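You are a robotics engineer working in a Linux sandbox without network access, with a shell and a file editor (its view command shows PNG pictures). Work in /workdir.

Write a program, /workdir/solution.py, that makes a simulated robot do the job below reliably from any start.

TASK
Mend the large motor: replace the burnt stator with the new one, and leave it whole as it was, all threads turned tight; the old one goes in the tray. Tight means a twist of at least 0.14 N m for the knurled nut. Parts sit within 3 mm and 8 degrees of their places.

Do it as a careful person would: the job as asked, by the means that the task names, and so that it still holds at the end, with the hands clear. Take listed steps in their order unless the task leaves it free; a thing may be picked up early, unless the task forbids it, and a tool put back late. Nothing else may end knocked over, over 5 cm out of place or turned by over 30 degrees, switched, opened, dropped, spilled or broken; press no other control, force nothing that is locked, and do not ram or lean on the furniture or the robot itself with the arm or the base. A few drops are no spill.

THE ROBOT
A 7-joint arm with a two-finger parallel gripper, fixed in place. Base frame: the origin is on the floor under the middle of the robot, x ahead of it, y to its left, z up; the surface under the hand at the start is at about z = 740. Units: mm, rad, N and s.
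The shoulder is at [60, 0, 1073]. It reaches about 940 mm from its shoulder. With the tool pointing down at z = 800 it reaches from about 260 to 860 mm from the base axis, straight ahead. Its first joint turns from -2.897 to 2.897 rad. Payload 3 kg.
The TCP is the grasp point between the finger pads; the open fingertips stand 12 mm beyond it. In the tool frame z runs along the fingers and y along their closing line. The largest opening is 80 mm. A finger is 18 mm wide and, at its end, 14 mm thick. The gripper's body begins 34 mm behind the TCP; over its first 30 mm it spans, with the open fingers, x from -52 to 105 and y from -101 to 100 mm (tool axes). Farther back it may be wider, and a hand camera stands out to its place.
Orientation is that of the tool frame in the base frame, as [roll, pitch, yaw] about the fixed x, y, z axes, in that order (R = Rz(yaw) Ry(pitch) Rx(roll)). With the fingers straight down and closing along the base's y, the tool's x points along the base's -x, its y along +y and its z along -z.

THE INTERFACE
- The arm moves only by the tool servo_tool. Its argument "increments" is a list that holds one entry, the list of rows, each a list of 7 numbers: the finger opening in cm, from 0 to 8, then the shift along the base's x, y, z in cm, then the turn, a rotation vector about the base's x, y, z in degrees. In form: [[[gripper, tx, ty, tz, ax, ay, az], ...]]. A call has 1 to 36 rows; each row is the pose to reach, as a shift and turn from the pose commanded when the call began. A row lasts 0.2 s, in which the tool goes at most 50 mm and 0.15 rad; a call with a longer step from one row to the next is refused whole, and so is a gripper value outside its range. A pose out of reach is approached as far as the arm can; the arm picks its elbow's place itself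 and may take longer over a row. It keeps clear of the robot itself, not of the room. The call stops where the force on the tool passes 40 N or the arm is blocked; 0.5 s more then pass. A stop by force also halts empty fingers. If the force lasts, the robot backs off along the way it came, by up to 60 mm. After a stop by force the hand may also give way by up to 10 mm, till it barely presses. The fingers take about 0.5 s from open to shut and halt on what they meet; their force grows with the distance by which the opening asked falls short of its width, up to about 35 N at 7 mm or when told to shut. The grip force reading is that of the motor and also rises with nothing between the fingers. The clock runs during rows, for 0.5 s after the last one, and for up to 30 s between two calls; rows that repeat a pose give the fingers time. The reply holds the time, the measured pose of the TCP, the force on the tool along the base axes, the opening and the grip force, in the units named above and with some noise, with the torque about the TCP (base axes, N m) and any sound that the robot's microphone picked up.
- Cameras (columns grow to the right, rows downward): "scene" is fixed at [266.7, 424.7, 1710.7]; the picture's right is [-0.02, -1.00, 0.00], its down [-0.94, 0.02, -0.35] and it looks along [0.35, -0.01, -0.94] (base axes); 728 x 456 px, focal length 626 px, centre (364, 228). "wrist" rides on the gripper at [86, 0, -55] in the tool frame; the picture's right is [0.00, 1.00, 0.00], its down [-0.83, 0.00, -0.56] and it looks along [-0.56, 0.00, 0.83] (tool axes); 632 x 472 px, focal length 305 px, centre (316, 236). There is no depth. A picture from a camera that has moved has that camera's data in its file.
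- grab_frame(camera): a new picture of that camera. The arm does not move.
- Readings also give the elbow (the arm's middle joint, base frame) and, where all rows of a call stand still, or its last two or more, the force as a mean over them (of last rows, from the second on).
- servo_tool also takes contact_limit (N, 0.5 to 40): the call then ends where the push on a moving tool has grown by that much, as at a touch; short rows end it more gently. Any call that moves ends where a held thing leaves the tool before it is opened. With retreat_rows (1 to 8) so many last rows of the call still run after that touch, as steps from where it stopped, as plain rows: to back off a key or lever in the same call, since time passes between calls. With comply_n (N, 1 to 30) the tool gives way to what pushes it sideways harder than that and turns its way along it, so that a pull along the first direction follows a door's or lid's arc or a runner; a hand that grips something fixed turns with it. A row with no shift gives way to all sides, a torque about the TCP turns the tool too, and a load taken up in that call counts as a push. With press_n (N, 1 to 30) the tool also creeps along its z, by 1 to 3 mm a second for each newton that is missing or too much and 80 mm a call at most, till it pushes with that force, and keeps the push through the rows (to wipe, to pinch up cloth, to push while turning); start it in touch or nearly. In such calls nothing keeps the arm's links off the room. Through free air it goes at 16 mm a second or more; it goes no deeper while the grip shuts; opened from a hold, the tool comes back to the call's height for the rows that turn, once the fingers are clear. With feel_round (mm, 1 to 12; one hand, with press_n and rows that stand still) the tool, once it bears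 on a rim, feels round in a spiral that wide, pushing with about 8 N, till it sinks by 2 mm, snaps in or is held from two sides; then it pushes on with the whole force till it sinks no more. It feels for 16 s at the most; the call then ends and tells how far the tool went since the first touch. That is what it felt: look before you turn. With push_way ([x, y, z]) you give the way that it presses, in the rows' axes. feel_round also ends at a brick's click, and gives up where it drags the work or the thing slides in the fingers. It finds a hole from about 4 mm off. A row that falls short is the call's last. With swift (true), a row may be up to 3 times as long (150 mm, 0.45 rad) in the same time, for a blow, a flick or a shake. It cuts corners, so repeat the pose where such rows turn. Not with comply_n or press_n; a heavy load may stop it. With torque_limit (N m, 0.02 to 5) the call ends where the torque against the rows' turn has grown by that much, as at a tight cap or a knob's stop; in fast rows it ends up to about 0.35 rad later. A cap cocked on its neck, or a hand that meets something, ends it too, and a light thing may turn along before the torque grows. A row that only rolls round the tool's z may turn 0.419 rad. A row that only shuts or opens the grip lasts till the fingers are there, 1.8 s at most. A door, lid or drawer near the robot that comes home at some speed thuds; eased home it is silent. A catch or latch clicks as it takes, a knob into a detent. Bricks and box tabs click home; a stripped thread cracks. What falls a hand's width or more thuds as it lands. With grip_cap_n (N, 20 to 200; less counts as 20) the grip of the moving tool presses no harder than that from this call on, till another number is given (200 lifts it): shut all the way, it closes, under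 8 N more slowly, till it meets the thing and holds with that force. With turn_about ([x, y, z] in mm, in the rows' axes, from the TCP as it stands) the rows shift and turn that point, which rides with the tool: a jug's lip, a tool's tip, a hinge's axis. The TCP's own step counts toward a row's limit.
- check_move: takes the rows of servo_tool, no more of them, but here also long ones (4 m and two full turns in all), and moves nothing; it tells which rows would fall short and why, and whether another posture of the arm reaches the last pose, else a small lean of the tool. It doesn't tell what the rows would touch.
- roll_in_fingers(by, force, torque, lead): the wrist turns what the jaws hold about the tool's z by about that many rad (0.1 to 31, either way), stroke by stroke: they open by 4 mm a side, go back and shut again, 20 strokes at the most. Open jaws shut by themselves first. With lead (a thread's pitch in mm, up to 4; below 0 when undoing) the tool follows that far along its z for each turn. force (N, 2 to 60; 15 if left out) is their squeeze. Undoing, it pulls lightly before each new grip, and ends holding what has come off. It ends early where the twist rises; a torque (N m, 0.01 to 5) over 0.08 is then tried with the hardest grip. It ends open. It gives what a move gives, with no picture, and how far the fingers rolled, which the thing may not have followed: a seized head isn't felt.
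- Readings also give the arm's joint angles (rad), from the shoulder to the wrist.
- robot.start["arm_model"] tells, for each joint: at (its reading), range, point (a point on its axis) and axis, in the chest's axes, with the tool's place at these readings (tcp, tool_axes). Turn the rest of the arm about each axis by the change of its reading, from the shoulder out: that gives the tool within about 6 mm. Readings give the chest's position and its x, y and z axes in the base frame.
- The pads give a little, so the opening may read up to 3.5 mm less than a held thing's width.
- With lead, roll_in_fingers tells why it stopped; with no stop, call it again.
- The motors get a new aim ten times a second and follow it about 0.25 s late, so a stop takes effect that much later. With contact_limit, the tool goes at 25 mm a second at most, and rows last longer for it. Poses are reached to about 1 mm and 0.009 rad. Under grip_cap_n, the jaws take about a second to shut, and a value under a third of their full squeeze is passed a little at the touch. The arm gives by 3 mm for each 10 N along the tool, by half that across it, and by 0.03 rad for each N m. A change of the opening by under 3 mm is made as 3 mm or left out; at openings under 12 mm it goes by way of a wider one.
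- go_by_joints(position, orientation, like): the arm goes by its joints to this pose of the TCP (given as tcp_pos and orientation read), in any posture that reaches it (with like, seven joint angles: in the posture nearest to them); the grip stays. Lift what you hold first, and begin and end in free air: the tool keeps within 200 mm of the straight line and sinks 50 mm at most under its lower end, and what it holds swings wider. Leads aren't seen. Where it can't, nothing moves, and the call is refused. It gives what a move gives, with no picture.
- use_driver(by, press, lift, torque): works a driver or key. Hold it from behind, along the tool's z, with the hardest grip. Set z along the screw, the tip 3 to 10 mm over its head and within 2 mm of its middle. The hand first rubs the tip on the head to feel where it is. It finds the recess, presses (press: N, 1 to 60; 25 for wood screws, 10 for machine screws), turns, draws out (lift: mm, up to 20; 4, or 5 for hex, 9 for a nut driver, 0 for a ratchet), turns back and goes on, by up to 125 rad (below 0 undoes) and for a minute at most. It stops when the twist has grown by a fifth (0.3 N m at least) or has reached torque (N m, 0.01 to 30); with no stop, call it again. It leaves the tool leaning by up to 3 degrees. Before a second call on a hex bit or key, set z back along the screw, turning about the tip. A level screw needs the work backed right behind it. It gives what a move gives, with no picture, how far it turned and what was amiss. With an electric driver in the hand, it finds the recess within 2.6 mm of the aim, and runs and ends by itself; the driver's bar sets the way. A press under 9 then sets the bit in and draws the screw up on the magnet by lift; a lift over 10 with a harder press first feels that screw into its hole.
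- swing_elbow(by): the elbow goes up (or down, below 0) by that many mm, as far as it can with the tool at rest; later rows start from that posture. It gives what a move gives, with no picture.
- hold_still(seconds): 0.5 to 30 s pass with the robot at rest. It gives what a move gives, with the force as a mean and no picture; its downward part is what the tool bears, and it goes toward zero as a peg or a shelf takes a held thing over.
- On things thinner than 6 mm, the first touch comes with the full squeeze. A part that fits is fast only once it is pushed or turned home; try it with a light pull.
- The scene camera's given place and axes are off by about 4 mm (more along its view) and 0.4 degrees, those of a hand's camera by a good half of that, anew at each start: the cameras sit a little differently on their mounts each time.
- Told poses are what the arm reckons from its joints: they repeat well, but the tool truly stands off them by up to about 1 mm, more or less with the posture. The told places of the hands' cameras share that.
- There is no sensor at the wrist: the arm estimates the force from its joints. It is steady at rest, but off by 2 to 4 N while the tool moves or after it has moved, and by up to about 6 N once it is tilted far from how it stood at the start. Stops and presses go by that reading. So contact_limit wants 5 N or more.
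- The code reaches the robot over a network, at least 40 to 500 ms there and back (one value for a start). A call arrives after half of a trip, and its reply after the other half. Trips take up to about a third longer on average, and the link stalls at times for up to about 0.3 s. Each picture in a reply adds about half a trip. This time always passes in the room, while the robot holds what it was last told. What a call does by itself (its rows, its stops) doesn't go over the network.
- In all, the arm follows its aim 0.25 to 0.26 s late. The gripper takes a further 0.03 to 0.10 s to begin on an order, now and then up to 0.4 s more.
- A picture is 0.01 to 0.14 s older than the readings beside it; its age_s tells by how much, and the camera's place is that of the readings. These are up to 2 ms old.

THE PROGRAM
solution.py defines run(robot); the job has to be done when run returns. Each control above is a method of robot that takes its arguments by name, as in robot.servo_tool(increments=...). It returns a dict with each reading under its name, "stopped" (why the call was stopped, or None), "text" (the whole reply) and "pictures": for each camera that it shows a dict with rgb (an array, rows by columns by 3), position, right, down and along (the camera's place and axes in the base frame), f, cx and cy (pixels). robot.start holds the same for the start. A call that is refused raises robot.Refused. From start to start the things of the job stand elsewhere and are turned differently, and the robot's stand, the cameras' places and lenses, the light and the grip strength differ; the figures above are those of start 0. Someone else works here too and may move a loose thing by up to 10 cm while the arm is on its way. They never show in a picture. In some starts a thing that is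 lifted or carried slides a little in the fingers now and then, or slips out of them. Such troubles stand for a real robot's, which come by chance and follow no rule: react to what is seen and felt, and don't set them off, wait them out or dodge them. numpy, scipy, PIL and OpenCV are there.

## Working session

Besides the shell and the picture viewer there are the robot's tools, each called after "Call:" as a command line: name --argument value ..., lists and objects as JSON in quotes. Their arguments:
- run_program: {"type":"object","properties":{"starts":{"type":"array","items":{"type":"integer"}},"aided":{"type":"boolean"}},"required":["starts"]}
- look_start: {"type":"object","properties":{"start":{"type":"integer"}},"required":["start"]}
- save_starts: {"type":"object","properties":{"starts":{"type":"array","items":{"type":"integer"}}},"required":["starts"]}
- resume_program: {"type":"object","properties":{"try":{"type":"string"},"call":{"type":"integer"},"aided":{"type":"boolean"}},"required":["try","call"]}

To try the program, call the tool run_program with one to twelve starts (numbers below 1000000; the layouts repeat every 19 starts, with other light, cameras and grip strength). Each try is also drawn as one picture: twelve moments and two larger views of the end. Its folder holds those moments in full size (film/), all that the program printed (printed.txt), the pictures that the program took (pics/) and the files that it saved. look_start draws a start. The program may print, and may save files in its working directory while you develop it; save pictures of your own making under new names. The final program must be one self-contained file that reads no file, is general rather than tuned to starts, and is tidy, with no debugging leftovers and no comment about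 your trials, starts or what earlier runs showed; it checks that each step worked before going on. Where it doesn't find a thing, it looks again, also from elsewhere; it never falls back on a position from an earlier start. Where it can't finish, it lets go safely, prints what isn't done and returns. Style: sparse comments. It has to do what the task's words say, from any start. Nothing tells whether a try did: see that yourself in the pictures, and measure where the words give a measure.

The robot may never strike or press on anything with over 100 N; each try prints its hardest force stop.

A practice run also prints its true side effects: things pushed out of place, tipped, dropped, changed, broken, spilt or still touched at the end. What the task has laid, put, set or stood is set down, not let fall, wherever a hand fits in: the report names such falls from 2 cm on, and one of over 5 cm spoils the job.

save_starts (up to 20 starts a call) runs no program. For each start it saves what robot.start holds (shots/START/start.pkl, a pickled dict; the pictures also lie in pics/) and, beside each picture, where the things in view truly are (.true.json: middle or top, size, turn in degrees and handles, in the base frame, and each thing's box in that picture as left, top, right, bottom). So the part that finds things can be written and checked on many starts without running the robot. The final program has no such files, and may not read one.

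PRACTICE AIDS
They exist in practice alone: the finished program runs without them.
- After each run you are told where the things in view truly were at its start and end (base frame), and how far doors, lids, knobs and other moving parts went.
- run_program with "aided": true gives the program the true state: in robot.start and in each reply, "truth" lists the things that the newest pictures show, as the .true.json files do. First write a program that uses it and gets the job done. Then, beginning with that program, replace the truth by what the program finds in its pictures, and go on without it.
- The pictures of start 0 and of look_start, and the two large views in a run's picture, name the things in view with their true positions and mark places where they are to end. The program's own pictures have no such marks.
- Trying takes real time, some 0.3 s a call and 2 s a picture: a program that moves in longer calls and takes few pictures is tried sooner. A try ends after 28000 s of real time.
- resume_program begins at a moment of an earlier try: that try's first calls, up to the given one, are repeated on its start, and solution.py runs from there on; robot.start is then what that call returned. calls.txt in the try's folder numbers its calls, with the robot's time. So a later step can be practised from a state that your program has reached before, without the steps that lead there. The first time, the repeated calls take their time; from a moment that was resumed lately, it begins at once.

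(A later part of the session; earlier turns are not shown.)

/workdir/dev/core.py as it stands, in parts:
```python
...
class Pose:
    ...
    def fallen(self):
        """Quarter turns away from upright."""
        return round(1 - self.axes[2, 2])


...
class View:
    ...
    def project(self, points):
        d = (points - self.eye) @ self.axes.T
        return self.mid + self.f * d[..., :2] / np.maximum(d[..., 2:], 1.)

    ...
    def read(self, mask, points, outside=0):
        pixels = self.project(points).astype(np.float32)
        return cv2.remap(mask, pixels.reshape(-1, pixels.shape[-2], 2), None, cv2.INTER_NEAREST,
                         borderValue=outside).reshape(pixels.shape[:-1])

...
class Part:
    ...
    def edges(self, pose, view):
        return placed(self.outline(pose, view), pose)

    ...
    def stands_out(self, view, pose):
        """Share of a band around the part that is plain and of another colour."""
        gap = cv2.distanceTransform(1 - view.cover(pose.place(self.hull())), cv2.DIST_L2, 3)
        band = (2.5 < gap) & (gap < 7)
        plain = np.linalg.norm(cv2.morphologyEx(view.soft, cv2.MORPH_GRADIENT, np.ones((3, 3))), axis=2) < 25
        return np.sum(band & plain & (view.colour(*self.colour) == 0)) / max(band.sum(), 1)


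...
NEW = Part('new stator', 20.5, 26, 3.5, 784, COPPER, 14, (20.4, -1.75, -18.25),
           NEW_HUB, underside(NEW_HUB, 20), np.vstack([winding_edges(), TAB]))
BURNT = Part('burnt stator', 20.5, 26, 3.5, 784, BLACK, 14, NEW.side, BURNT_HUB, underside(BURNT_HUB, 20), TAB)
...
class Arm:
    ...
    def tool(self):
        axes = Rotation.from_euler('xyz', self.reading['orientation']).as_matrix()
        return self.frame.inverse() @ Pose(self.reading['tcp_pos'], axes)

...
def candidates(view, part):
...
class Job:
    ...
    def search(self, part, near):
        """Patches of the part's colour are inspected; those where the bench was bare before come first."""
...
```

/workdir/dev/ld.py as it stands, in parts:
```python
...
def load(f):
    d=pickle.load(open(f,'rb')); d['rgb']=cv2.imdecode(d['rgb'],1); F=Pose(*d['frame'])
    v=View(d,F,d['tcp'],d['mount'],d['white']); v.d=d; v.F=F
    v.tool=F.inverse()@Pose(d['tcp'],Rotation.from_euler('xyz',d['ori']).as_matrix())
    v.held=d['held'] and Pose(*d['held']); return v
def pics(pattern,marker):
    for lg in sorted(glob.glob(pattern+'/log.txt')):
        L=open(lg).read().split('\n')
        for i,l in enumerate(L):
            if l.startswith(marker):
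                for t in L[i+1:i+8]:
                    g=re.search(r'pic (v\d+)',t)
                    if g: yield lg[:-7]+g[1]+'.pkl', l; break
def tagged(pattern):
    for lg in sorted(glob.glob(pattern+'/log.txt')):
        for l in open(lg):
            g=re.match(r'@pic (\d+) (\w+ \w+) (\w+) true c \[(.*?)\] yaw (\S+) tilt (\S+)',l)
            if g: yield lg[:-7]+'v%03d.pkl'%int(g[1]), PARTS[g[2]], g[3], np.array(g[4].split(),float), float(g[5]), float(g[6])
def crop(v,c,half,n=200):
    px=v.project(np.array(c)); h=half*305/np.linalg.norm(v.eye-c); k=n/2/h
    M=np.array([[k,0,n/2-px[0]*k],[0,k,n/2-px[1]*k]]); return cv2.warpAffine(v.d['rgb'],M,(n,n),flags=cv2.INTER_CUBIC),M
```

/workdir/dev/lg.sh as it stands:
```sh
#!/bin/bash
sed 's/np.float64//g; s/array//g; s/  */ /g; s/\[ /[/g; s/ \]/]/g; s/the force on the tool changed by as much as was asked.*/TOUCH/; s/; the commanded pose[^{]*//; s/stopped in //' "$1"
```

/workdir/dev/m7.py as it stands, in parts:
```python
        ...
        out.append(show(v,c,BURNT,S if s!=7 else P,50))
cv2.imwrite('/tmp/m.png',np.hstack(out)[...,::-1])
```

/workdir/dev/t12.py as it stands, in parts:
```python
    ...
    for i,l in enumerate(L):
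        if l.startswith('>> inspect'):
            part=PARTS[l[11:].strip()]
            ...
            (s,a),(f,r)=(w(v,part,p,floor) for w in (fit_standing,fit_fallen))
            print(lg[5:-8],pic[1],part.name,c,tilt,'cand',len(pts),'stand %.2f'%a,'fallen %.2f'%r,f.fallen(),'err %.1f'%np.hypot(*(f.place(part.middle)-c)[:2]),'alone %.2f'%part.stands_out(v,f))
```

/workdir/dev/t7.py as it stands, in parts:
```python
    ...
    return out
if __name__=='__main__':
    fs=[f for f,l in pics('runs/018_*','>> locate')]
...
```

Call:
run_program --starts '[4,18,15,8,13,17,1,14]' --aided true

```text
start 4: the program ran to its end; ended at 649 s after 323 calls; force stops 0; side effects: none; picture: runs/031_start4/film.png
truly, at the start (base frame, mm): new stator middle [201.0, 750.0, 752.0], turned 16.0 degrees; motor bell middle [213.0, 572.0, 783.0], turned 0.0 degrees; ball bearing middle [213.0, 572.0, 804.0], turned 0.0 degrees; knurled nut middle [213.0, 572.0, 817.0], turned 0.0 degrees; burnt stator middle [213.0, 565.0, 771.0], turned 0.0 degrees; scrap top [322.0, 469.0, 744.0], turned 15.0 degrees; tray middle [322.0, 469.0, 752.0], turned 15.0 degrees
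truly, at the end (base frame, mm): new stator middle [213.0, 565.0, 771.0], turned 0.0 degrees; spacer sleeve middle [214.0, 572.0, 790.0], turned -4.0 degrees; motor bell middle [213.0, 572.0, 783.0], turned 1.0 degrees; ball bearing middle [213.0, 572.0, 804.0], turned 36.0 degrees; knurled nut middle [213.0, 572.0, 817.0], turned 103.0 degrees; burnt stator middle [322.0, 462.0, 756.0], turned 0.0 degrees; scrap top [322.0, 469.0, 744.0], turned 15.0 degrees; tray middle [322.0, 469.0, 752.0], turned 15.0 degrees; yellow plug middle [-22.0, 516.0, 745.0], turned 0.0 degrees; yellow plug middle [-62.0, 516.0, 745.0], turned 0.0 degrees; charging lead middle [-22.0, 619.0, 743.0]; yellow plug middle [-102.0, 516.0, 745.0], turned 0.0 degrees; charging lead middle [-62.0, 619.0, 743.0]; charging lead middle [-102.0, 619.0, 743.0]; yellow plug middle [-22.0, 722.0, 745.0], turned 0.0 degrees
Trying again: test drop.
Trying again: test drop.
Trying again: test drop.
Trying again: test drop.
Trying again: test drop.
Trying again: the spacer sleeve is no longer there.
Trying again: the hand did not get to the spacer sleeve.
Trying again: the hand did not get to the spacer sleeve.
The motor is mended.
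clock 649.0

start 18: the program ran to its end; ended at 654 s after 304 calls; force stops 1, the hardest at 40 N; side effects: none; picture: runs/031_start18/film.png
truly, at the start (base frame, mm): new stator middle [574.0, 555.0, 752.0], turned -159.0 degrees; motor bell middle [520.0, 431.0, 783.0], turned -45.0 degrees; ball bearing middle [520.0, 431.0, 804.0], turned -45.0 degrees; knurled nut middle [520.0, 431.0, 817.0], turned -45.0 degrees; burnt stator middle [514.0, 426.0, 771.0], turned -45.0 degrees; scrap top [670.0, 365.0, 744.0], turned -41.0 degrees; yellow plug middle [257.0, 614.0, 745.0], turned -45.0 degrees; yellow plug middle [286.0, 586.0, 745.0], turned -45.0 degrees; yellow plug middle [314.0, 557.0, 745.0], turned -45.0 degrees; charging lead middle [330.0, 687.0, 743.0]; charging lead middle [358.0, 658.0, 743.0]; charging lead middle [387.0, 630.0, 743.0]
truly, at the end (base frame, mm): new stator middle [514.0, 426.0, 771.0], turned -44.0 degrees; spacer sleeve middle [520.0, 431.0, 790.0], turned -39.0 degrees; motor bell middle [520.0, 431.0, 783.0], turned -35.0 degrees; ball bearing middle [519.0, 430.0, 804.0], turned -43.0 degrees; knurled nut middle [520.0, 431.0, 817.0], turned -42.0 degrees; burnt stator middle [666.0, 370.0, 756.0], turned -104.0 degrees; scrap top [670.0, 365.0, 744.0], turned -41.0 degrees; yellow plug middle [314.0, 557.0, 745.0], turned -45.0 degrees; tray middle [670.0, 365.0, 752.0], turned -41.0 degrees; yellow plug middle [286.0, 586.0, 745.0], turned -45.0 degrees; charging lead middle [387.0, 630.0, 743.0]; yellow plug middle [257.0, 614.0, 745.0], turned -45.0 degrees; charging lead middle [358.0, 658.0, 743.0]; charging lead middle [330.0, 687.0, 743.0]; yellow plug middle [459.0, 703.0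, 745.0], turned -45.0 degrees
Trying again: test drop.
Trying again: test drop.
Trying again: test drop.
Trying again: test drop.
Trying again: test drop.
The motor is mended.
clock 653.9

start 15: the program ran to its end; ended at 464 s after 242 calls; force stops 0; side effects: none; picture: runs/031_start15/film.png
truly, at the start (base frame, mm): new stator middle [561.0, 536.0, 752.0], turned -7.0 degrees; spacer sleeve middle [520.0, 431.0, 790.0], turned -45.0 degrees; motor bell middle [520.0, 431.0, 783.0], turned -45.0 degrees; ball bearing middle [520.0, 431.0, 804.0], turned -45.0 degrees; knurled nut middle [520.0, 431.0, 817.0], turned -45.0 degrees; burnt stator middle [514.0, 426.0, 771.0], turned -45.0 degrees; scrap top [556.0, 295.0, 744.0], turned -13.0 degrees; tray middle [556.0, 295.0, 752.0], turned -13.0 degrees
truly, at the end (base frame, mm): new stator middle [695.0, 503.0, 757.0], turned -168.0 degrees; spacer sleeve middle [436.0, 317.0, 746.0], turned -45.0 degrees; motor bell middle [377.0, 419.0, 757.0], turned -45.0 degrees; ball bearing middle [388.0, 339.0, 744.0], turned -45.0 degrees; knurled nut middle [436.0, 374.0, 747.0], turned 0.0 degrees; burnt stator middle [550.0, 290.0, 756.0], turned -46.0 degrees; scrap top [556.0, 295.0, 744.0], turned -13.0 degrees; yellow plug middle [314.0, 557.0, 745.0], turned -45.0 degrees; yellow plug middle [286.0, 586.0, 745.0], turned -45.0 degrees; yellow plug middle [257.0, 614.0, 745.0], turned -45.0 degrees; tray middle [556.0, 295.0, 752.0], turned -13.0 degrees; charging lead middle [387.0, 630.0, 743.0]; charging lead middle [358.0, 658.0, 743.0]; charging lead middle [330.0, 687.0, 743.0]
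Trying again: test drop.
Trying again: test drop.
Trying again: test drop.
Trying again: test drop.
Trying again: the hand has no room there.
Trying again: the hand has no room there.
Trying again: the hand has no room there.
Trying again: the hand has no room there.
Trying again: the hand has no room there.
Trying again: the hand has no room there.
Trying again: the hand has no room there.
Trying again: the hand has no room there.
Trying again: the hand has no room there.
Trying again: the hand has no room there.
Trying again: the hand has no room there.
Stopped, as a step kept going wrong. Not done: fit the new stator; fit the spacer sleeve; fit the motor bell; fit the ball bearing; screw the nut on tight; take the hand clear
clock 463.7

start 8: the program ran to its end; ended at 1336 s after 536 calls; force stops 0; side effects: none; picture: runs/031_start8/film.png
truly, at the start (base frame, mm): new stator middle [540.0, 275.0, 752.0], turned -73.0 degrees; motor bell middle [661.0, 431.0, 783.0], turned -45.0 degrees; ball bearing middle [661.0, 431.0, 804.0], turned -45.0 degrees; knurled nut middle [661.0, 431.0, 817.0], turned -45.0 degrees; burnt stator middle [656.0, 426.0, 771.0], turned -45.0 degrees; scrap top [750.0, 378.0, 744.0], turned -46.0 degrees
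truly, at the end (base frame, mm): new stator middle [619.0, 393.0, 763.0], turned -32.0 degrees; motor bell middle [628.0, 322.0, 757.0], turned -45.0 degrees; ball bearing middle [526.0, 342.0, 744.0], turned -164.0 degrees; knurled nut middle [576.0, 375.0, 747.0], turned -100.0 degrees; burnt stator middle [746.0, 373.0, 756.0], turned -55.0 degrees; scrap top [750.0, 378.0, 744.0], turned -46.0 degrees; tray middle [750.0, 378.0, 752.0], turned -46.0 degrees; yellow plug middle [455.0, 557.0, 745.0], turned -45.0 degrees; charging lead middle [528.0, 630.0, 743.0]; motor leaflet middle [831.0, 693.0, 873.0], turned -42.0 degrees; yellow plug middle [601.0, 703.0, 745.0], turned -45.0 degrees; yellow plug middle [427.0, 586.0, 745.0], turned -45.0 degrees; charging lead middle [500.0, 658.0, 743.0]; yellow plug middle [573.0, 731.0, 745.0], turned -45.0 degrees; yellow plug middle [399.0, 614.0, 745.0], turned -45.0 degrees; charging lead middle [471.0, 687.0, 743.0]
Trying again: test drop.
Trying again: test drop.
Trying again: test drop.
Trying again: test drop.
Trying again: test drop.
Trying again: test drop.
Trying again: the new stator was not found.
Trying again: the new stator was not found.
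Trying again: the new stator was not found.
Trying again: the new stator was not found.
Trying again: the new stator was not found.
Trying again: the new stator is no longer there.
Trying again: the new stator was not found.
Trying again: the new stator was not found.
Trying again: the new stator was not found.
Trying again: the new stator was not found.
Trying again: the new stator was not found.
Stopped, as a step kept going wrong. Not done: fit the new stator; fit the spacer sleeve; fit the motor bell; fit the ball bearing; screw the nut on tight; take the hand clear
clock 1335.7

start 13: the program ran to its end; ended at 679 s after 326 calls; force stops 0; side effects: none; picture: runs/031_start13/film.png
truly, at the start (base frame, mm): new stator middle [260.0, 414.0, 752.0], turned 119.0 degrees; motor bell middle [213.0, 572.0, 783.0], turned 0.0 degrees; knurled nut middle [213.0, 572.0, 817.0], turned 0.0 degrees; burnt stator middle [213.0, 565.0, 771.0], turned 0.0 degrees; scrap top [342.0, 533.0, 744.0], turned 18.0 degrees; yellow plug middle [-22.0, 516.0, 745.0], turned 0.0 degrees; yellow plug middle [-62.0, 516.0, 745.0], turned 0.0 degrees; yellow plug middle [-102.0, 516.0, 745.0], turned 0.0 degrees; charging lead middle [-22.0, 619.0, 743.0]; charging lead middle [-62.0, 619.0, 743.0]; charging lead middle [-102.0, 619.0, 743.0]; yellow plug middle [-22.0, 722.0, 745.0], turned 0.0 degrees; yellow plug middle [-62.0, 722.0, 745.0], turned 0.0 degrees; yellow plug middle [-102.0, 722.0, 745.0], turned 0.0 degrees
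truly, at the end (base frame, mm): new stator middle [213.0, 565.0, 771.0], turned 0.0 degrees; spacer sleeve middle [213.0, 572.0, 790.0], turned -6.0 degrees; motor bell middle [213.0, 572.0, 783.0], turned 0.0 degrees; ball bearing middle [213.0, 572.0, 804.0], turned -1.0 degrees; knurled nut middle [213.0, 572.0, 817.0], turned 104.0 degrees; burnt stator middle [343.0, 546.0, 756.0], turned -79.0 degrees; scrap top [348.0, 548.0, 744.0], turned 17.0 degrees; tray middle [348.0, 548.0, 752.0], turned 17.0 degrees; yellow plug middle [-22.0, 516.0, 745.0], turned 0.0 degrees; yellow plug middle [-62.0, 516.0, 745.0], turned 0.0 degrees; charging lead middle [-22.0, 619.0, 743.0]; yellow plug middle [-102.0, 516.0, 745.0], turned 0.0 degrees; charging lead middle [-62.0, 619.0, 743.0]; charging lead middle [-102.0, 619.0, 743.0]; yellow plug middle [-22.0, 722.0, 745.0], turned 0.0 degrees
Trying again: test drop.
Trying again: the hand did not get to the burnt stator.
Trying again: test drop.
Trying again: test drop.
Trying again: test drop.
The motor is mended.
clock 678.8

start 17: the program ran to its end; ended at 599 s after 293 calls; force stops 0; side effects: none; picture: runs/031_start17/film.png
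truly, at the start (base frame, mm): new stator middle [704.0, 373.0, 752.0], turned -75.0 degrees; spacer sleeve middle [555.0, 325.0, 790.0], turned -45.0 degrees; motor bell middle [555.0, 325.0, 783.0], turned -45.0 degrees; ball bearing middle [555.0, 325.0, 804.0], turned -45.0 degrees; knurled nut middle [555.0, 325.0, 817.0], turned -45.0 degrees; burnt stator middle [550.0, 319.0, 771.0], turned -45.0 degrees; scrap top [632.0, 193.0, 744.0], turned -43.0 degrees; yellow plug middle [349.0, 451.0, 745.0], turned -45.0 degrees; yellow plug middle [321.0, 479.0, 745.0], turned -45.0 degrees; charging lead middle [422.0, 524.0, 743.0]; yellow plug middle [293.0, 508.0, 745.0], turned -45.0 degrees; charging lead middle [394.0, 552.0, 743.0]; charging lead middle [366.0, 581.0, 743.0]; yellow plug middle [495.0, 597.0, 745.0], turned -45.0 degrees; yellow plug middle [467.0, 625.0, 745.0], turned -45.0 degrees; yellow plug middle [438.0, 653.0, 745.0], turned -45.0 degrees
truly, at the end (base frame, mm): new stator middle [550.0, 319.0, 771.0], turned -45.0 degrees; spacer sleeve middle [555.0, 325.0, 790.0], turned -45.0 degrees; motor bell middle [554.0, 325.0, 783.0], turned -45.0 degrees; ball bearing middle [555.0, 324.0, 804.0], turned -56.0 degrees; knurled nut middle [555.0, 325.0, 817.0], turned -28.0 degrees; burnt stator middle [627.0, 196.0, 756.0], turned -105.0 degrees; scrap top [632.0, 193.0, 744.0], turned -43.0 degrees; tray middle [632.0, 193.0, 752.0], turned -43.0 degrees; yellow plug middle [349.0, 451.0, 745.0], turned -45.0 degrees; yellow plug middle [321.0, 479.0, 745.0], turned -45.0 degrees; charging lead middle [422.0, 524.0, 743.0]; yellow plug middle [293.0, 508.0, 745.0], turned -45.0 degrees; charging lead middle [394.0, 552.0,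 743.0]; charging lead middle [366.0, 581.0, 743.0]; yellow plug middle [495.0, 597.0, 745.0], turned -45.0 degrees
Trying again: test drop.
Trying again: test drop.
Trying again: test drop.
Trying again: test drop.
The motor is mended.
clock 599.3

start 1: the program ran to its end; ended at 779 s after 419 calls; force stops 1, the hardest at 40 N; side effects: none; picture: runs/031_start1/film.png
truly, at the start (base frame, mm): new stator middle [134.0, 744.0, 752.0], turned 147.0 degrees; motor bell middle [163.0, 672.0, 783.0], turned 0.0 degrees; knurled nut middle [163.0, 672.0, 817.0], turned 0.0 degrees; burnt stator middle [163.0, 665.0, 771.0], turned 0.0 degrees; scrap top [263.0, 606.0, 744.0], turned -2.0 degrees; tray middle [263.0, 606.0, 752.0], turned -2.0 degrees
truly, at the end (base frame, mm): new stator middle [163.0, 665.0, 771.0], turned 0.0 degrees; spacer sleeve middle [163.0, 672.0, 790.0], turned -7.0 degrees; motor bell middle [163.0, 672.0, 783.0], turned 0.0 degrees; ball bearing middle [164.0, 672.0, 804.0], turned 0.0 degrees; knurled nut middle [163.0, 672.0, 817.0], turned -34.0 degrees; burnt stator middle [264.0, 600.0, 756.0], turned 0.0 degrees; scrap top [263.0, 606.0, 744.0], turned -2.0 degrees; tray middle [263.0, 606.0, 752.0], turned -2.0 degrees; yellow plug middle [-72.0, 616.0, 745.0], turned 0.0 degrees; yellow plug middle [-112.0, 616.0, 745.0], turned 0.0 degrees; charging lead middle [-72.0, 719.0, 743.0]; yellow plug middle [-152.0, 616.0, 745.0], turned 0.0 degrees; charging lead middle [-112.0, 719.0, 743.0]; charging lead middle [-152.0, 719.0, 743.0]; yellow plug middle [-72.0, 822.0, 745.0], turned 0.0 degrees
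Trying again: test drop.
Trying again: the arm stopped on its way (stopped in row 1: the arm was blocked (arm near the robot's body); the commanded pose is now the measured one).
Trying again: test drop.
Trying again: test drop.
Trying again: the hand did not get to the spacer sleeve.
Trying again: test drop.
The motor is mended.
clock 778.7

start 14: the program ran to its end; ended at 683 s after 356 calls; force stops 0; side effects: mr burnt was dropped, not set down; picture: runs/031_start14/film.png
truly, at the start (base frame, mm): new stator middle [705.0, 479.0, 752.0], turned -151.0 degrees; motor bell middle [626.0, 395.0, 783.0], turned -45.0 degrees; ball bearing middle [626.0, 395.0, 804.0], turned -45.0 degrees; knurled nut middle [626.0, 395.0, 817.0], turned -45.0 degrees; burnt stator middle [621.0, 390.0, 771.0], turned -45.0 degrees; scrap top [658.0, 270.0, 744.0], turned -60.0 degrees
truly, at the end (base frame, mm): new stator middle [621.0, 390.0, 771.0], turned -45.0 degrees; spacer sleeve middle [626.0, 395.0, 790.0], turned -81.0 degrees; motor bell middle [626.0, 395.0, 783.0], turned -45.0 degrees; ball bearing middle [625.0, 395.0, 804.0], turned -44.0 degrees; knurled nut middle [626.0, 395.0, 817.0], turned -30.0 degrees; burnt stator middle [662.0, 277.0, 757.0], turned -52.0 degrees; scrap top [685.0, 288.0, 744.0], turned -73.0 degrees; tray middle [685.0, 288.0, 752.0], turned -73.0 degrees; yellow plug middle [420.0, 522.0, 745.0], turned -45.0 degrees; yellow plug middle [392.0, 550.0, 745.0], turned -45.0 degrees; charging lead middle [493.0, 595.0, 743.0]; yellow plug middle [363.0, 578.0, 745.0], turned -45.0 degrees; charging lead middle [464.0, 623.0, 743.0]; charging lead middle [436.0, 651.0, 743.0]; yellow plug middle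 [566.0, 668.0, 745.0], turned -45.0 degrees
Trying again: test drop.
Trying again: test drop.
Trying again: test drop.
Trying again: test drop.
Trying again: test drop.
Trying again: the burnt stator is no longer there.
Trying again: the burnt stator was not found.
Trying again: the burnt stator was not found.
The burnt stator lies in the tray as it fell.
The motor is mended.
clock 682.8
```

```bash
cd /workdir
F() { dev/lg.sh runs/031_start$1/log.txt | awk "/$2/{f=1} f" | grep -v "^ fit\|after\|>> \|^!! pick\|go_by" | sed 's/ F \[.*\] Tz [-0-9.]*//; s/[()]//g' | cut -c1-${4:-130} | head -$3; }
echo == 15; F 15 "@drop new" 12; echo == 8;  F 8 "@drop new" 9; echo == 14; F 14 "@drop burnt" 200 | grep "drop\|found\|plan\|!!\|TOUCH" | head -16; echo == 1; dev/lg.sh runs/031_start1/log.txt | grep -B5 -A1 "near the robot" | grep -v "^ fit" | cut -c1-150 | head -12
```

```text
== 15
@drop new stator [-8.53 18.66 862.]
160 318.0 servo [-8.1 17.5 861.5] yaw -23.5 tilt 1.7 w 46.2 elb -55 
161 320.4 servo [-8.1 18. 861.7] yaw -23.3 tilt 1.9 w 0.0 elb -56 
!! carry_to_shaft test drop
!! slide_on test drop
162 321.7 servo [-8.1 18. 861.7] yaw -23.3 tilt 1.9 w 10.1 elb -56 
163 323.0 servo {'conta': 20} [-7.9 18.1 869.7] yaw -23.3 tilt 1.9 w 10.1 elb -56 
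164 324.8 servo [0.1 0.1 850.1] yaw -0.0 tilt 0.4 w 10.1 elb -42 
165 pic v025 wrist
166 328.3 servo [11.3 2.4 874.8] yaw 51.5 tilt 0.3 w 10.1 elb -17 
167 pic v026 wrist
 found None None true c [73.8 174.6 757.] yaw -123 tilt 90
== 8
@drop new stator [0. 0. 862.]
187 429.4 servo [-0.4 -1.4 862.1] yaw -0.2 tilt 0.1 w 46.2 elb -90 
188 432.0 servo [-0.4 -1.5 862.2] yaw -0.3 tilt 0.1 w 0.0 elb -91 
!! carry_to_shaft test drop
!! slide_on test drop
189 433.9 servo [-0.4 -1.5 862.2] yaw -0.3 tilt 0.1 w 10.0 elb -91 
190 435.5 servo {'conta': 20} [-0.4 -1.2 869.9] yaw -0.3 tilt 0.1 w 10.0 elb -91 
191 436.9 servo [0.8 0.7 850.4] yaw 0.2 tilt 0.1 w 10.0 elb -90 
192 pic v031 wrist
== 14
@drop burnt stator [111.17 -65.64 862.]
!! scrap test drop
 found [87.33, -12.21, 740.04], 'hd 83.6 tilt 0.0' 2 true c [90.1 -6.9 757.] yaw -7 tilt 180
 plan square False tool yaw -6 tilt 0 crowd 248
 found [91.64, -12.44, 740.02], 'hd 84.8 tilt 0.0' 2 true c [90.1 -6.9 757.] yaw -7 tilt 180
181 347.4 servo {'conta': 6} [92.3 -12. 782.3] yaw 30.1 tilt 0.2 w 0.0 elb -43 row 19: TOUCH
 found None None true c [108.9 -58.7 757.] yaw -7 tilt 180
 found None None true c [108.9 -58.7 757.] yaw -7 tilt 180
 found None None true c [108.9 -58.7 757.] yaw -7 tilt 180
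 found None None true c [108.9 -58.7 757.] yaw -7 tilt 180
 found None None true c [108.9 -58.7 757.] yaw -7 tilt 180
!! locate the burnt stator was not found
 found None None true c [108.9 -58.7 757.] yaw -7 tilt 180
 found None None true c [108.9 -58.7 757.] yaw -7 tilt 180
 found None None true c [108.9 -58.7 757.] yaw -7 tilt 180
!! locate the burnt stator was not found
== 1
98 194.8 servo [-196. -201. 762.3] yaw 73.1 tilt 31.9 F [1.3 0.3 0.9] Tz 0.18 w 34.8 elb -80 
99 196.2 servo [-198.9 -200.9 761.1] yaw 73.2 tilt 15.8 F [-0.1 -0.1 -0.5] Tz 0.07 w 34.8 elb -132 
100 197.9 servo [-201. -200.3 761.4] yaw 73.0 tilt 0.3 F [1.4 1.2 0.5] Tz 0.04 w 34.8 elb -194 
101 199.9 servo [-203.4 -198.9 760.1] yaw 72.7 tilt 16.4 F [3.1 -0.8 1.5] Tz 0.0 w 34.8 elb -191 
102 201.3 servo [-205.6 -198. 760.1] yaw 72.8 tilt 32.4 F [2. 0.1 -0.1] Tz -0.12 w 34.8 elb -199 
103 202.0 servo [-205.6 -198.4 759.8] yaw 72.8 tilt 32.4 F [1.8 -0.2 -0.4] Tz -0.09 w 34.8 elb -199 row 1: the arm was blocked (arm near the robot's b
!! quarter_turn the arm stopped on its way (row 1: the arm was blocked (arm near the robot's body)
!! stand_up the arm stopped on its way (row 1: the arm was blocked (arm near the robot's body)
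!! pick the arm stopped on its way (row 1: the arm was blocked (arm near the robot's body)
>> back_off
```

```bash
cd /workdir; cat dev/core_a.py dev/core_b.py > dev/core.py; cat > dev/t14.py <<'E'
from ld import *
import sys
def views(run,part,marker,n):
    L=open(f'runs/{run}/log.txt').read().split('\n'); k=next(i for i,l in enumerate(L) if l.startswith(marker)); out=[]
    for i,l in enumerate(L[k:],k):
        if l.startswith('>> inspect '+part.name):
            blk=L[i+1:i+80]; pic=next(re.search(r'pic (v\d+)',t) for t in blk if 'pic v' in t)[1]; fl=next(t for t in blk if t.startswith('    found'))
            g=re.search(r'true c \[(.*?)\] yaw (\S+) tilt (\S+)',fl); c=np.array(g[1].split(),float); v=load(f'runs/{run}/{pic}.pkl')
            if np.hypot(*(v.tool.at-c)[:2])<90: out.append((pic,v,c,g[3]))
    return out[:n]
if __name__=='__main__':
    rows=[]
    for run,part,marker,fl in (('031_start14',BURNT,'@drop burnt',744),('031_start8',NEW,'@drop new',740),('031_start15',NEW,'@drop new',740)):
        ims=[]
        for pic,v,c,t in views(run,part,marker,5):
            im,M=crop(v,c,55,200); pts=[p for p in candidates(v,part) if np.hypot(*(p-c)[:2])<30]; p=pts[0] if pts else np.r_[c[:2],755]
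            (s,a),(f,r)=(w(v,part,p,fl) for w in (fit_standing,fit_fallen))
            for q in v.project(part.edges(f,v)[:,:3]): cv2.circle(im,tuple(np.int32(M@[*q,1])),1,(0,255,0),-1)
            print(run,pic,c,t,len(pts),'stand %.2f fallen %.2f'%(a,r),f.fallen(),'alone %.2f'%part.stands_out(v,f)); ims.append(im)
        rows.append(np.hstack((ims+[0*ims[0]]*5)[:5]))
    cv2.imwrite('/tmp/m.png',np.vstack(rows)[...,::-1])
E
python3 dev/t14.py
```

```text
031_start14 v028 [ 90.1  -6.9 757. ] 180 1 stand 0.65 fallen 0.89 2 alone 0.57
031_start14 v030 [ 90.1  -6.9 757. ] 180 1 stand 0.64 fallen 0.87 2 alone 0.56
031_start14 v031 [108.9 -58.7 757. ] 180 1 stand 0.51 fallen 0.74 2 alone 0.70
031_start14 v033 [108.9 -58.7 757. ] 180 1 stand 0.58 fallen 0.72 2 alone 0.65
031_start14 v041 [108.9 -58.7 757. ] 180 1 stand 0.59 fallen 0.81 2 alone 0.58
031_start8 v032 [ -3.  -56.2 763. ] 24 1 stand 0.00 fallen 0.72 1 alone 0.51
031_start8 v034 [ -3.  -56.2 763. ] 24 1 stand 0.61 fallen 0.80 1 alone 0.75
031_start8 v047 [ -3.  -56.2 763. ] 24 1 stand 0.53 fallen 0.72 1 alone 0.49
031_start8 v049 [ -3.  -56.2 763. ] 24 1 stand 0.53 fallen 0.70 1 alone 0.64
031_start8 v062 [ -3.  -56.2 763. ] 24 1 stand 0.42 fallen 0.80 1 alone 0.64
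031_start15 v029 [ 73.8 174.6 757. ] 90 1 stand 0.39 fallen 0.96 1 alone 0.90
031_start15 v031 [ 73.8 174.6 757. ] 90 1 stand 0.00 fallen 0.72 1 alone 0.97
031_start15 v033 [ 73.8 174.6 757. ] 90 1 stand 0.00 fallen 0.93 1 alone 0.87
031_start15 v035 [ 73.8 174.6 757. ] 90 1 stand 0.39 fallen 0.95 1 alone 0.92
031_start15 v037 [ 73.8 174.6 757. ] 90 1 stand 0.00 fallen 0.76 1 alone 0.97
```

View /tmp/m.png

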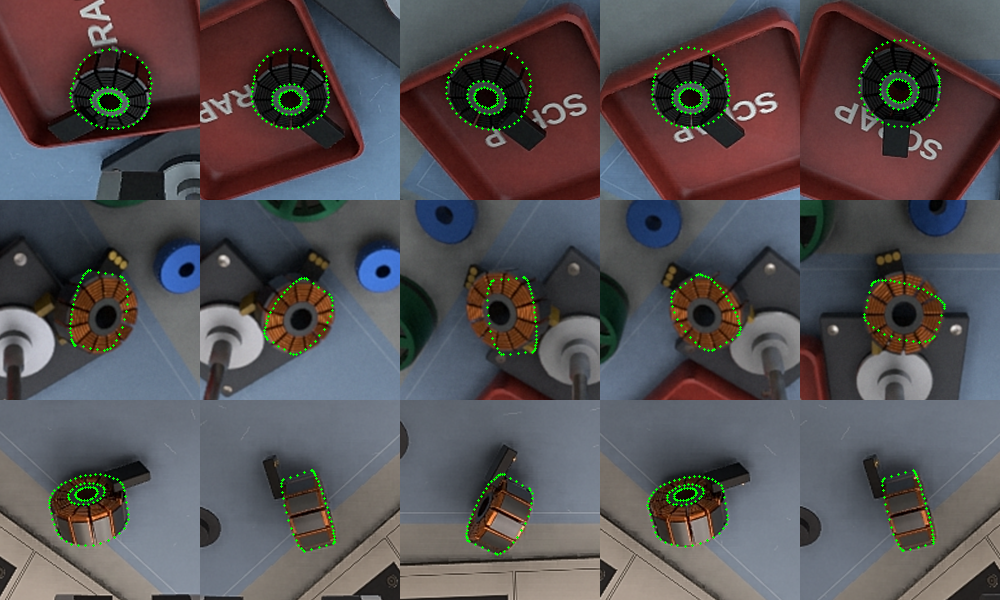

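```bash
cd /workdir && wc -l dev/core_a.py dev/core_b.py && cat dev/core_a.py
```

```text
  343 dev/core_a.py
  881 dev/core_b.py
 1224 total
"""Mend the large motor: take it apart, swap the stator and put it together again.

Units are mm, rad and N. Once the motor is found, all poses are in the bench frame: its origin is on the floor
under the shaft, and the stator's tab points along -y.
"""
from contextlib import suppress
from dataclasses import dataclass

import cv2
import numpy as np
from scipy.optimize import least_squares
from scipy.spatial.transform import Rotation

TABLE, PLATE_TOP, SCREW_TOP, POST_TOP, SHAFT_TOP = 740., 746., 750.7, 764., 820.
TRAY_FLOOR, TRAY_RIM, TRAY_INSIDE = 744., 765., 50.
PITCH = 1.25
UP, FLIP = np.array([0., 0., 1.]), np.diag([1., -1., -1.])


class Mishap(Exception):
    """A step went wrong and may be tried again."""


class GiveUp(Exception):
    """The job can't be finished."""


# ---------------------------------------------------------------- geometry

def turn(vector):
    return Rotation.from_rotvec(vector).as_matrix()


def about_z(angle):
    return turn(UP * angle)


def unit(v):
    return v / np.linalg.norm(v, axis=-1, keepdims=True)


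def wrap(angle):
    return (angle + np.pi) % (2 * np.pi) - np.pi


class Pose:
    def __init__(self, at=(0, 0, 0), axes=np.eye(3)):
        self.at, self.axes = np.array(at, float), axes

    def __matmul__(self, other):
        return Pose(self.place(other.at), self.axes @ other.axes)

    def place(self, points):
        return self.at + np.asarray(points, float) @ self.axes.T

    def inverse(self):
        return Pose(-self.at @ self.axes, self.axes.T)

    def lifted(self, by):
        return Pose(self.at + by * UP, self.axes)

    def at_height(self, z):
        return self.lifted(z - self.at[2])

    def upright(self):
        return Pose(self.at, about_z(self.heading()))

    def nudged(self, by):
        return Pose(self.at + by[:3], turn(by[3:]) @ self.axes)

    def heading(self):
        return np.arctan2(self.axes[1, 0], self.axes[0, 0])

    def tilt(self):
        return np.arccos(min(abs(self.axes[2, 2]), 1))

    def fallen(self):
        """Quarter turns away from upright."""
        return round(1 - self.axes[2, 2])


def hand(x, y, z, yaw=0.):
    """Fingers down; at yaw 0 they close along x and the camera is on the -y side."""
    return Pose((x, y, z), about_z(yaw + np.pi / 2) @ np.diag([-1., 1., -1.]))


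def yaw_of(tool):
    return wrap(tool.heading() + np.pi / 2)


# ---------------------------------------------------------------- pictures

class View:
    """A picture whose camera hangs on `anchor` by `mount`: a turn and a shift in the camera's axes."""

    def __init__(self, picture, frame, anchor, mount, white):
        rgb = np.clip(np.asarray(picture['rgb'], np.float32) * (150 / white).astype(np.float32), 0, 300)
        self.soft = cv2.GaussianBlur(np.sqrt(rgb * 255), (0, 0), .6)
        self.hsv = cv2.cvtColor(cv2.GaussianBlur(rgb / 255, (0, 0), .7), cv2.COLOR_RGB2HSV)
        self.size = np.array(rgb.shape[1::-1])
        self.f, self.mid = picture['f'], np.array([picture['cx'], picture['cy']]) - .5
        self.anchor, self.told = frame.inverse().place(anchor), camera_axes(picture) @ frame.axes
        self.hang(mount)

    def hang(self, mount):
        self.axes = turn(mount[:3]) @ self.told
        self.eye = self.anchor + mount[3:] @ self.told

    def project(self, points):
        d = (points - self.eye) @ self.axes.T
        return self.mid + self.f * d[..., :2] / np.maximum(d[..., 2:], 1.)

    def onto(self, pixel, z):
        ray = (np.asarray(pixel, float) - self.mid) / self.f @ self.axes[:2] + self.axes[2]
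        return self.eye + ray * (z - self.eye[2]) / min(ray[2], -.05)

    def colour(self, hues, saturations, values=(.12, 2)):
        h, s, v = self.hsv.transpose(2, 0, 1)
        return np.uint8(((h - hues[0]) % 360 < hues[1] - hues[0]) & (saturations[0] <= s) & (s <= saturations[1])
                        & (values[0] <= v) & (v <= values[1]))

    def clutter(self):
        return ((self.hsv[..., 1] > .42) | (self.hsv[..., 2] < .3)).astype(np.uint8)

    def cover(self, points):
        """Mask of the points' convex hull."""
        hull = cv2.convexHull(np.int32(self.project(points).round()))
        return cv2.fillConvexPoly(np.zeros(self.size[::-1], np.uint8), hull, 1)

    def read(self, mask, points, outside=0):
        pixels = self.project(points).astype(np.float32)
        return cv2.remap(mask, pixels.reshape(-1, pixels.shape[-2], 2), None, cv2.INTER_NEAREST,
                         borderValue=outside).reshape(pixels.shape[:-1])

    def blobs(self, mask, z, least, most):
        """Middles of the patches that cover so many square mm at height z."""
        _, _, stats, middles = cv2.connectedComponentsWithStats(cv2.morphologyEx(mask, cv2.MORPH_CLOSE, np.ones((5, 5))))
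        found = []
        for count, middle in zip(stats[1:, cv2.CC_STAT_AREA], middles[1:]):
            if count >= 12:
                point, right, down = (self.onto(middle + d, z) for d in ((0, 0), (1, 0), (0, 1)))
                if least < count * abs(np.cross(right - point, down - point)[2]) < most:
                    found.append(point)
        return found


def camera_axes(picture):
    return np.array([picture[k] for k in ('right', 'down', 'along')], float)


def white_of(picture):
    return np.maximum(np.median(np.reshape(picture['rgb'], (-1, 3)), 0), 20)


BLUE, GREEN, RED = ((205, 240), (.48, 1)), ((120, 180), (.4, 1), (.06, 2)), ((-15, 16), (.42, 1))
YELLOW, BRASS, COPPER = ((30, 55), (.5, 1)), ((30, 64), (.3, 1)), ((14, 40), (.35, 1))
BLACK, MAT = ((0, 361), (0, .6), (0, .22)), ((190, 235), (.1, .42), (.3, 2))

# Rows of an edge model: point, tangent, outward normal, and the change of colour going outwards.
ANY, LIGHTER, REDDER = np.zeros(3), np.ones(3) / 3 ** .5, np.array([.82, -.41, -.41])


def arc(middle, radius, first, last, change, count):
    a = np.linspace(first, last, count)
    out = np.stack([np.cos(a), np.sin(a), 0 * a], 1)
    return np.hstack([middle + radius * out, out[:, [1, 0, 2]] * [-1, 1, 1], out, np.tile(change, (count, 1))])


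def ring(middle, radius, change, count=24):
    return arc(np.array(middle, float), radius, 0, 2 * np.pi * (1 - 1 / count), change, count)


def line(a, b, out, change, count):
    a, b = np.array(a, float), np.array(b, float)
    return np.hstack([np.linspace(a, b, count), np.tile(np.r_[unit(b - a), out, change], (count, 1))])


def silhouette(eye, radius, top, bottom):
    near, half = np.arctan2(eye[1], eye[0]), np.arccos(radius / max(np.hypot(*eye[:2]), radius))
    edges = [arc(z * UP, radius, near + half, near - half + 2 * np.pi, ANY, 24) if end_shows
             else arc(z * UP, radius, near - half, near + half, ANY, 16)
             for z, end_shows in ((top, eye[2] > top), (bottom, eye[2] < bottom))]
    for a in (near - half, near + half):
        out = np.array([np.cos(a), np.sin(a), 0])
        edges.append(line(radius * out + bottom * UP, radius * out + top * UP, out, ANY, 5))
    return np.vstack(edges)


def placed(edges, pose):
    return np.hstack([pose.place(edges[:, :3]), edges[:, 3:6] @ pose.axes.T, edges[:, 6:9] @ pose.axes.T, edges[:, 9:]])


def edge_profiles(view, edges, offsets):
    """How strongly the colour changes as expected, at these pixel offsets across each edge."""
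    at = view.project(edges[:, :3])
    along = unit(view.project(edges[:, :3] + .1 * edges[:, 3:6]) - at + 1e-9)
    across = along[:, ::-1] * [1, -1]
    across *= np.sign(np.sum(across * (view.project(edges[:, :3] + .1 * edges[:, 6:9]) - at), 1))[:, None]
    grid = at[:, None] + offsets[None, :, None] * across[:, None]
    step = sum(side / 2 * cv2.remap(view.soft, np.float32(grid + (.75 * side * across + k * along)[:, None]), None,
                                    cv2.INTER_LINEAR, borderMode=cv2.BORDER_REPLICATE)
               for side in (-1, 1) for k in (-.7, .7))
    change = edges[:, None, 9:]
    strength = np.where(change.any(2), np.sum(step * change, 2), np.linalg.norm(step, axis=2))
    return at, across, np.maximum(strength, 0) * np.all((at > 2) & (at < view.size - 3), 1)[:, None]


def edge_score(view, edges, slack=1.):
    strength = edge_profiles(view, edges, np.linspace(-slack, slack, 5))[2].max(1)
    return np.mean(np.minimum(strength / 30, 1))


def match_edges(view, edges, reach):
    offsets = np.arange(-reach, reach + .01, .25)
    at, across, strength = edge_profiles(view, edges, offsets)
    best = np.argmax(strength * np.exp(-.5 * (offsets / reach) ** 2), 1)
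    weight = np.clip((strength[np.arange(len(best)), best] - 5) / 15, 0, 1) * (best > 0) * (best < len(offsets) - 1)
    return at + offsets[best, None] * across, across, weight


def fit(views, shape, guess, spread, reaches=(5, 3, 2, 1.5)):
    """Adjust parameters till the edges of shape(parameters, view) lie on those in the pictures.
    Returns the parameters and the share of edge points that agree."""
    x = guess = np.array(guess, float)
    spread = np.array(spread, float)
    for reach in reaches:
        found = [match_edges(view, shape(x, view), reach) for view in views]
        seen = np.concatenate([weight for _, _, weight in found])

        def misses(p):
            gaps = []
            for view, (spots, across, _) in zip(views, found):
                points = shape(p, view)[:, :3]
                gaps.append(np.sum((view.project(points) - spots) * across, 1))
            return np.concatenate(gaps)

        for _ in range(2):
            miss = misses(x)
            weight = np.sqrt(seen / (1 + (miss / (.35 * reach)) ** 2))
            slopes = np.stack([(misses(x + d) - miss) * weight * 1e3 for d in np.diag(spread) * 1e-3], 1)
            x = x - spread * np.linalg.lstsq(np.vstack([slopes, np.eye(len(x))]),
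                                             np.r_[miss * weight, (x - guess) / spread], rcond=None)[0]
    return x, np.mean((np.abs(misses(x)) < .8) & (seen > .2))


# ---------------------------------------------------------------- parts

@dataclass(eq=False)
class Part:
    """A part's frame is in the middle of its top face. `grip` is the TCP's height in it, `seat` its z in the motor.
    `side` is the radius, top and bottom of its body; `face` and `back` are the edges on its two ends;
    `marks` are edges that tell how it is turned."""
    name: str
    radius: float
    height: float
    grip: float
    seat: float
    colour: tuple
    band: float
    side: tuple
    face: np.ndarray
    back: np.ndarray
    marks: np.ndarray = None

    @property
    def middle(self):
        return np.mean(self.side[1:]) * UP

    def hull(self, margin=0):
        return np.vstack([ring((0, 0, z), self.radius + margin, ANY)[:, :3] for z in (0, -self.height)])

    def outline(self, pose, view):
        if self in STATORS and not pose.fallen():
            return np.vstack([self.face, self.marks])
        eye = pose.inverse().place(view.eye)
        rise = unit(eye - self.middle)[2]
        ends = [self.face] if rise > .4 else [self.back] if rise < -.4 else []
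        return np.vstack([*ends, silhouette(eye, *self.side)])

    def edges(self, pose, view):
        return placed(self.outline(pose, view), pose)

    def fit(self, view, pose, spread, reaches=(5, 3, 2, 1.5)):
        outline = self.outline(pose, view)
        x, agreement = fit([view], lambda p, _: placed(outline, pose.nudged(p)), np.zeros(6), spread, reaches)
        return pose.nudged(x), agreement

    def shows(self, view, pose):
        """Share of a ring on the top face that has the part's colour."""
        return view.read(view.colour(*self.colour), pose.place(ring((0, 0, 0), self.band, ANY)[:, :3])).mean()

    def stands_out(self, view, pose):
        """Share of a band around the part that is plain and of another colour."""
        gap = cv2.distanceTransform(1 - view.cover(pose.place(self.hull())), cv2.DIST_L2, 3)
        band = (2.5 < gap) & (gap < 7)
        plain = np.linalg.norm(cv2.morphologyEx(view.soft, cv2.MORPH_GRADIENT, np.ones((3, 3))), axis=2) < 25
        return np.sum(band & plain & (view.colour(*self.colour) == 0)) / max(band.sum(), 1)


def underside(edges, depth):
    return placed(edges, Pose(-depth * UP, FLIP))


def winding_edges():
    edges = []
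    for angle in np.radians(range(0, 360, 30)):
        edges.append(placed(line((19.2, -2, -1.75), (19.2, 2, -1.75), (1, 0, 0), -REDDER, 3), Pose(axes=about_z(angle))))
        for s in (-1, 1):
            slot = line((10.5, .76 * s, -.75), (17, .76 * s, -.75), (0, s, 0), LIGHTER, 3)
            edges.append(placed(slot, Pose(axes=about_z(angle + np.pi / 12))))
    return np.vstack(edges)


TAB = np.vstack([ring((31, y, -20), 1.87, -LIGHTER, 10) for y in (-4.5, 0, 4.5)]
                + [line((27, 6.8 * s, -20), (33, 6.8 * s, -20), (0, s, 0), LIGHTER, 4) for s in (-1, 1)]
                + [line((35, -5, -20), (35, 5, -20), (1, 0, 0), LIGHTER, 5)])
TAB_POINTS = np.array([(x, y, z) for x in (16, 23, 28, 34) for y in (-6, -2, 2, 6) for z in (-21, -25)], float)
SCREWS = np.vstack([ring((x, y, SCREW_TOP), 3.15, -LIGHTER, 12) for x in (-37, 37) for y in (-34, 34)])
HOLE = ring((0, 0, 0), 4.1, LIGHTER)
SEAL = np.vstack([ring((0, 0, 0), 6.25, REDDER), ring((0, 0, 0), 9, -REDDER)])
NEW_HUB, BURNT_HUB = (np.vstack([ring((0, 0, 0), 5.9, LIGHTER), ring((0, 0, 0), 9.65, change)])
                      for change in (REDDER, -LIGHTER))

NUT = Part('knurled nut', 14, 15, -2, 824.5, BLUE, 9, (13.95, -1.2, -11),
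           HOLE, underside(np.vstack([HOLE, ring((0, 0, 0), 7.9, ANY)]), 15))
BEARING = Part('ball bearing', 11, 9, 4, 809, RED, 7.6, (10.85, 0, -9.2), SEAL, underside(SEAL, 9.2))
BELL = Part('motor bell', 25, 34, -8, 800, GREEN, 22.5, (24.7, -1.1, -34.2),
            np.vstack([HOLE, ring((0, 0, 0), 20.75, LIGHTER, 36)]), ring((0, 0, -34.2), 22.3, ANY, 36))
SLEEVE = Part('spacer sleeve', 8.3, 12, 1, 796, BRASS, 6.3, (8.2, 0, -12.1), HOLE, underside(HOLE, 12.1))
NEW = Part('new stator', 20.5, 26, 3.5, 784, COPPER, 14, (20.4, -1.75, -18.25),
           NEW_HUB, underside(NEW_HUB, 20), np.vstack([winding_edges(), TAB]))
BURNT = Part('burnt stator', 20.5, 26, 3.5, 784, BLACK, 14, NEW.side, BURNT_HUB, underside(BURNT_HUB, 20), TAB)
STATORS = (NEW, BURNT)
STATOR_REST, STATOR_LEAN = TABLE + 23.4, np.radians(10)


def lying_stator(x, y, heading, z=STATOR_REST):
    """A loose stator rests on its tab and leans away from it."""
    return Pose((x, y, z), about_z(heading) @ turn([0, -STATOR_LEAN, 0]))


def seated(part):
    return Pose(part.seat * UP, about_z(-np.pi / 2))
```

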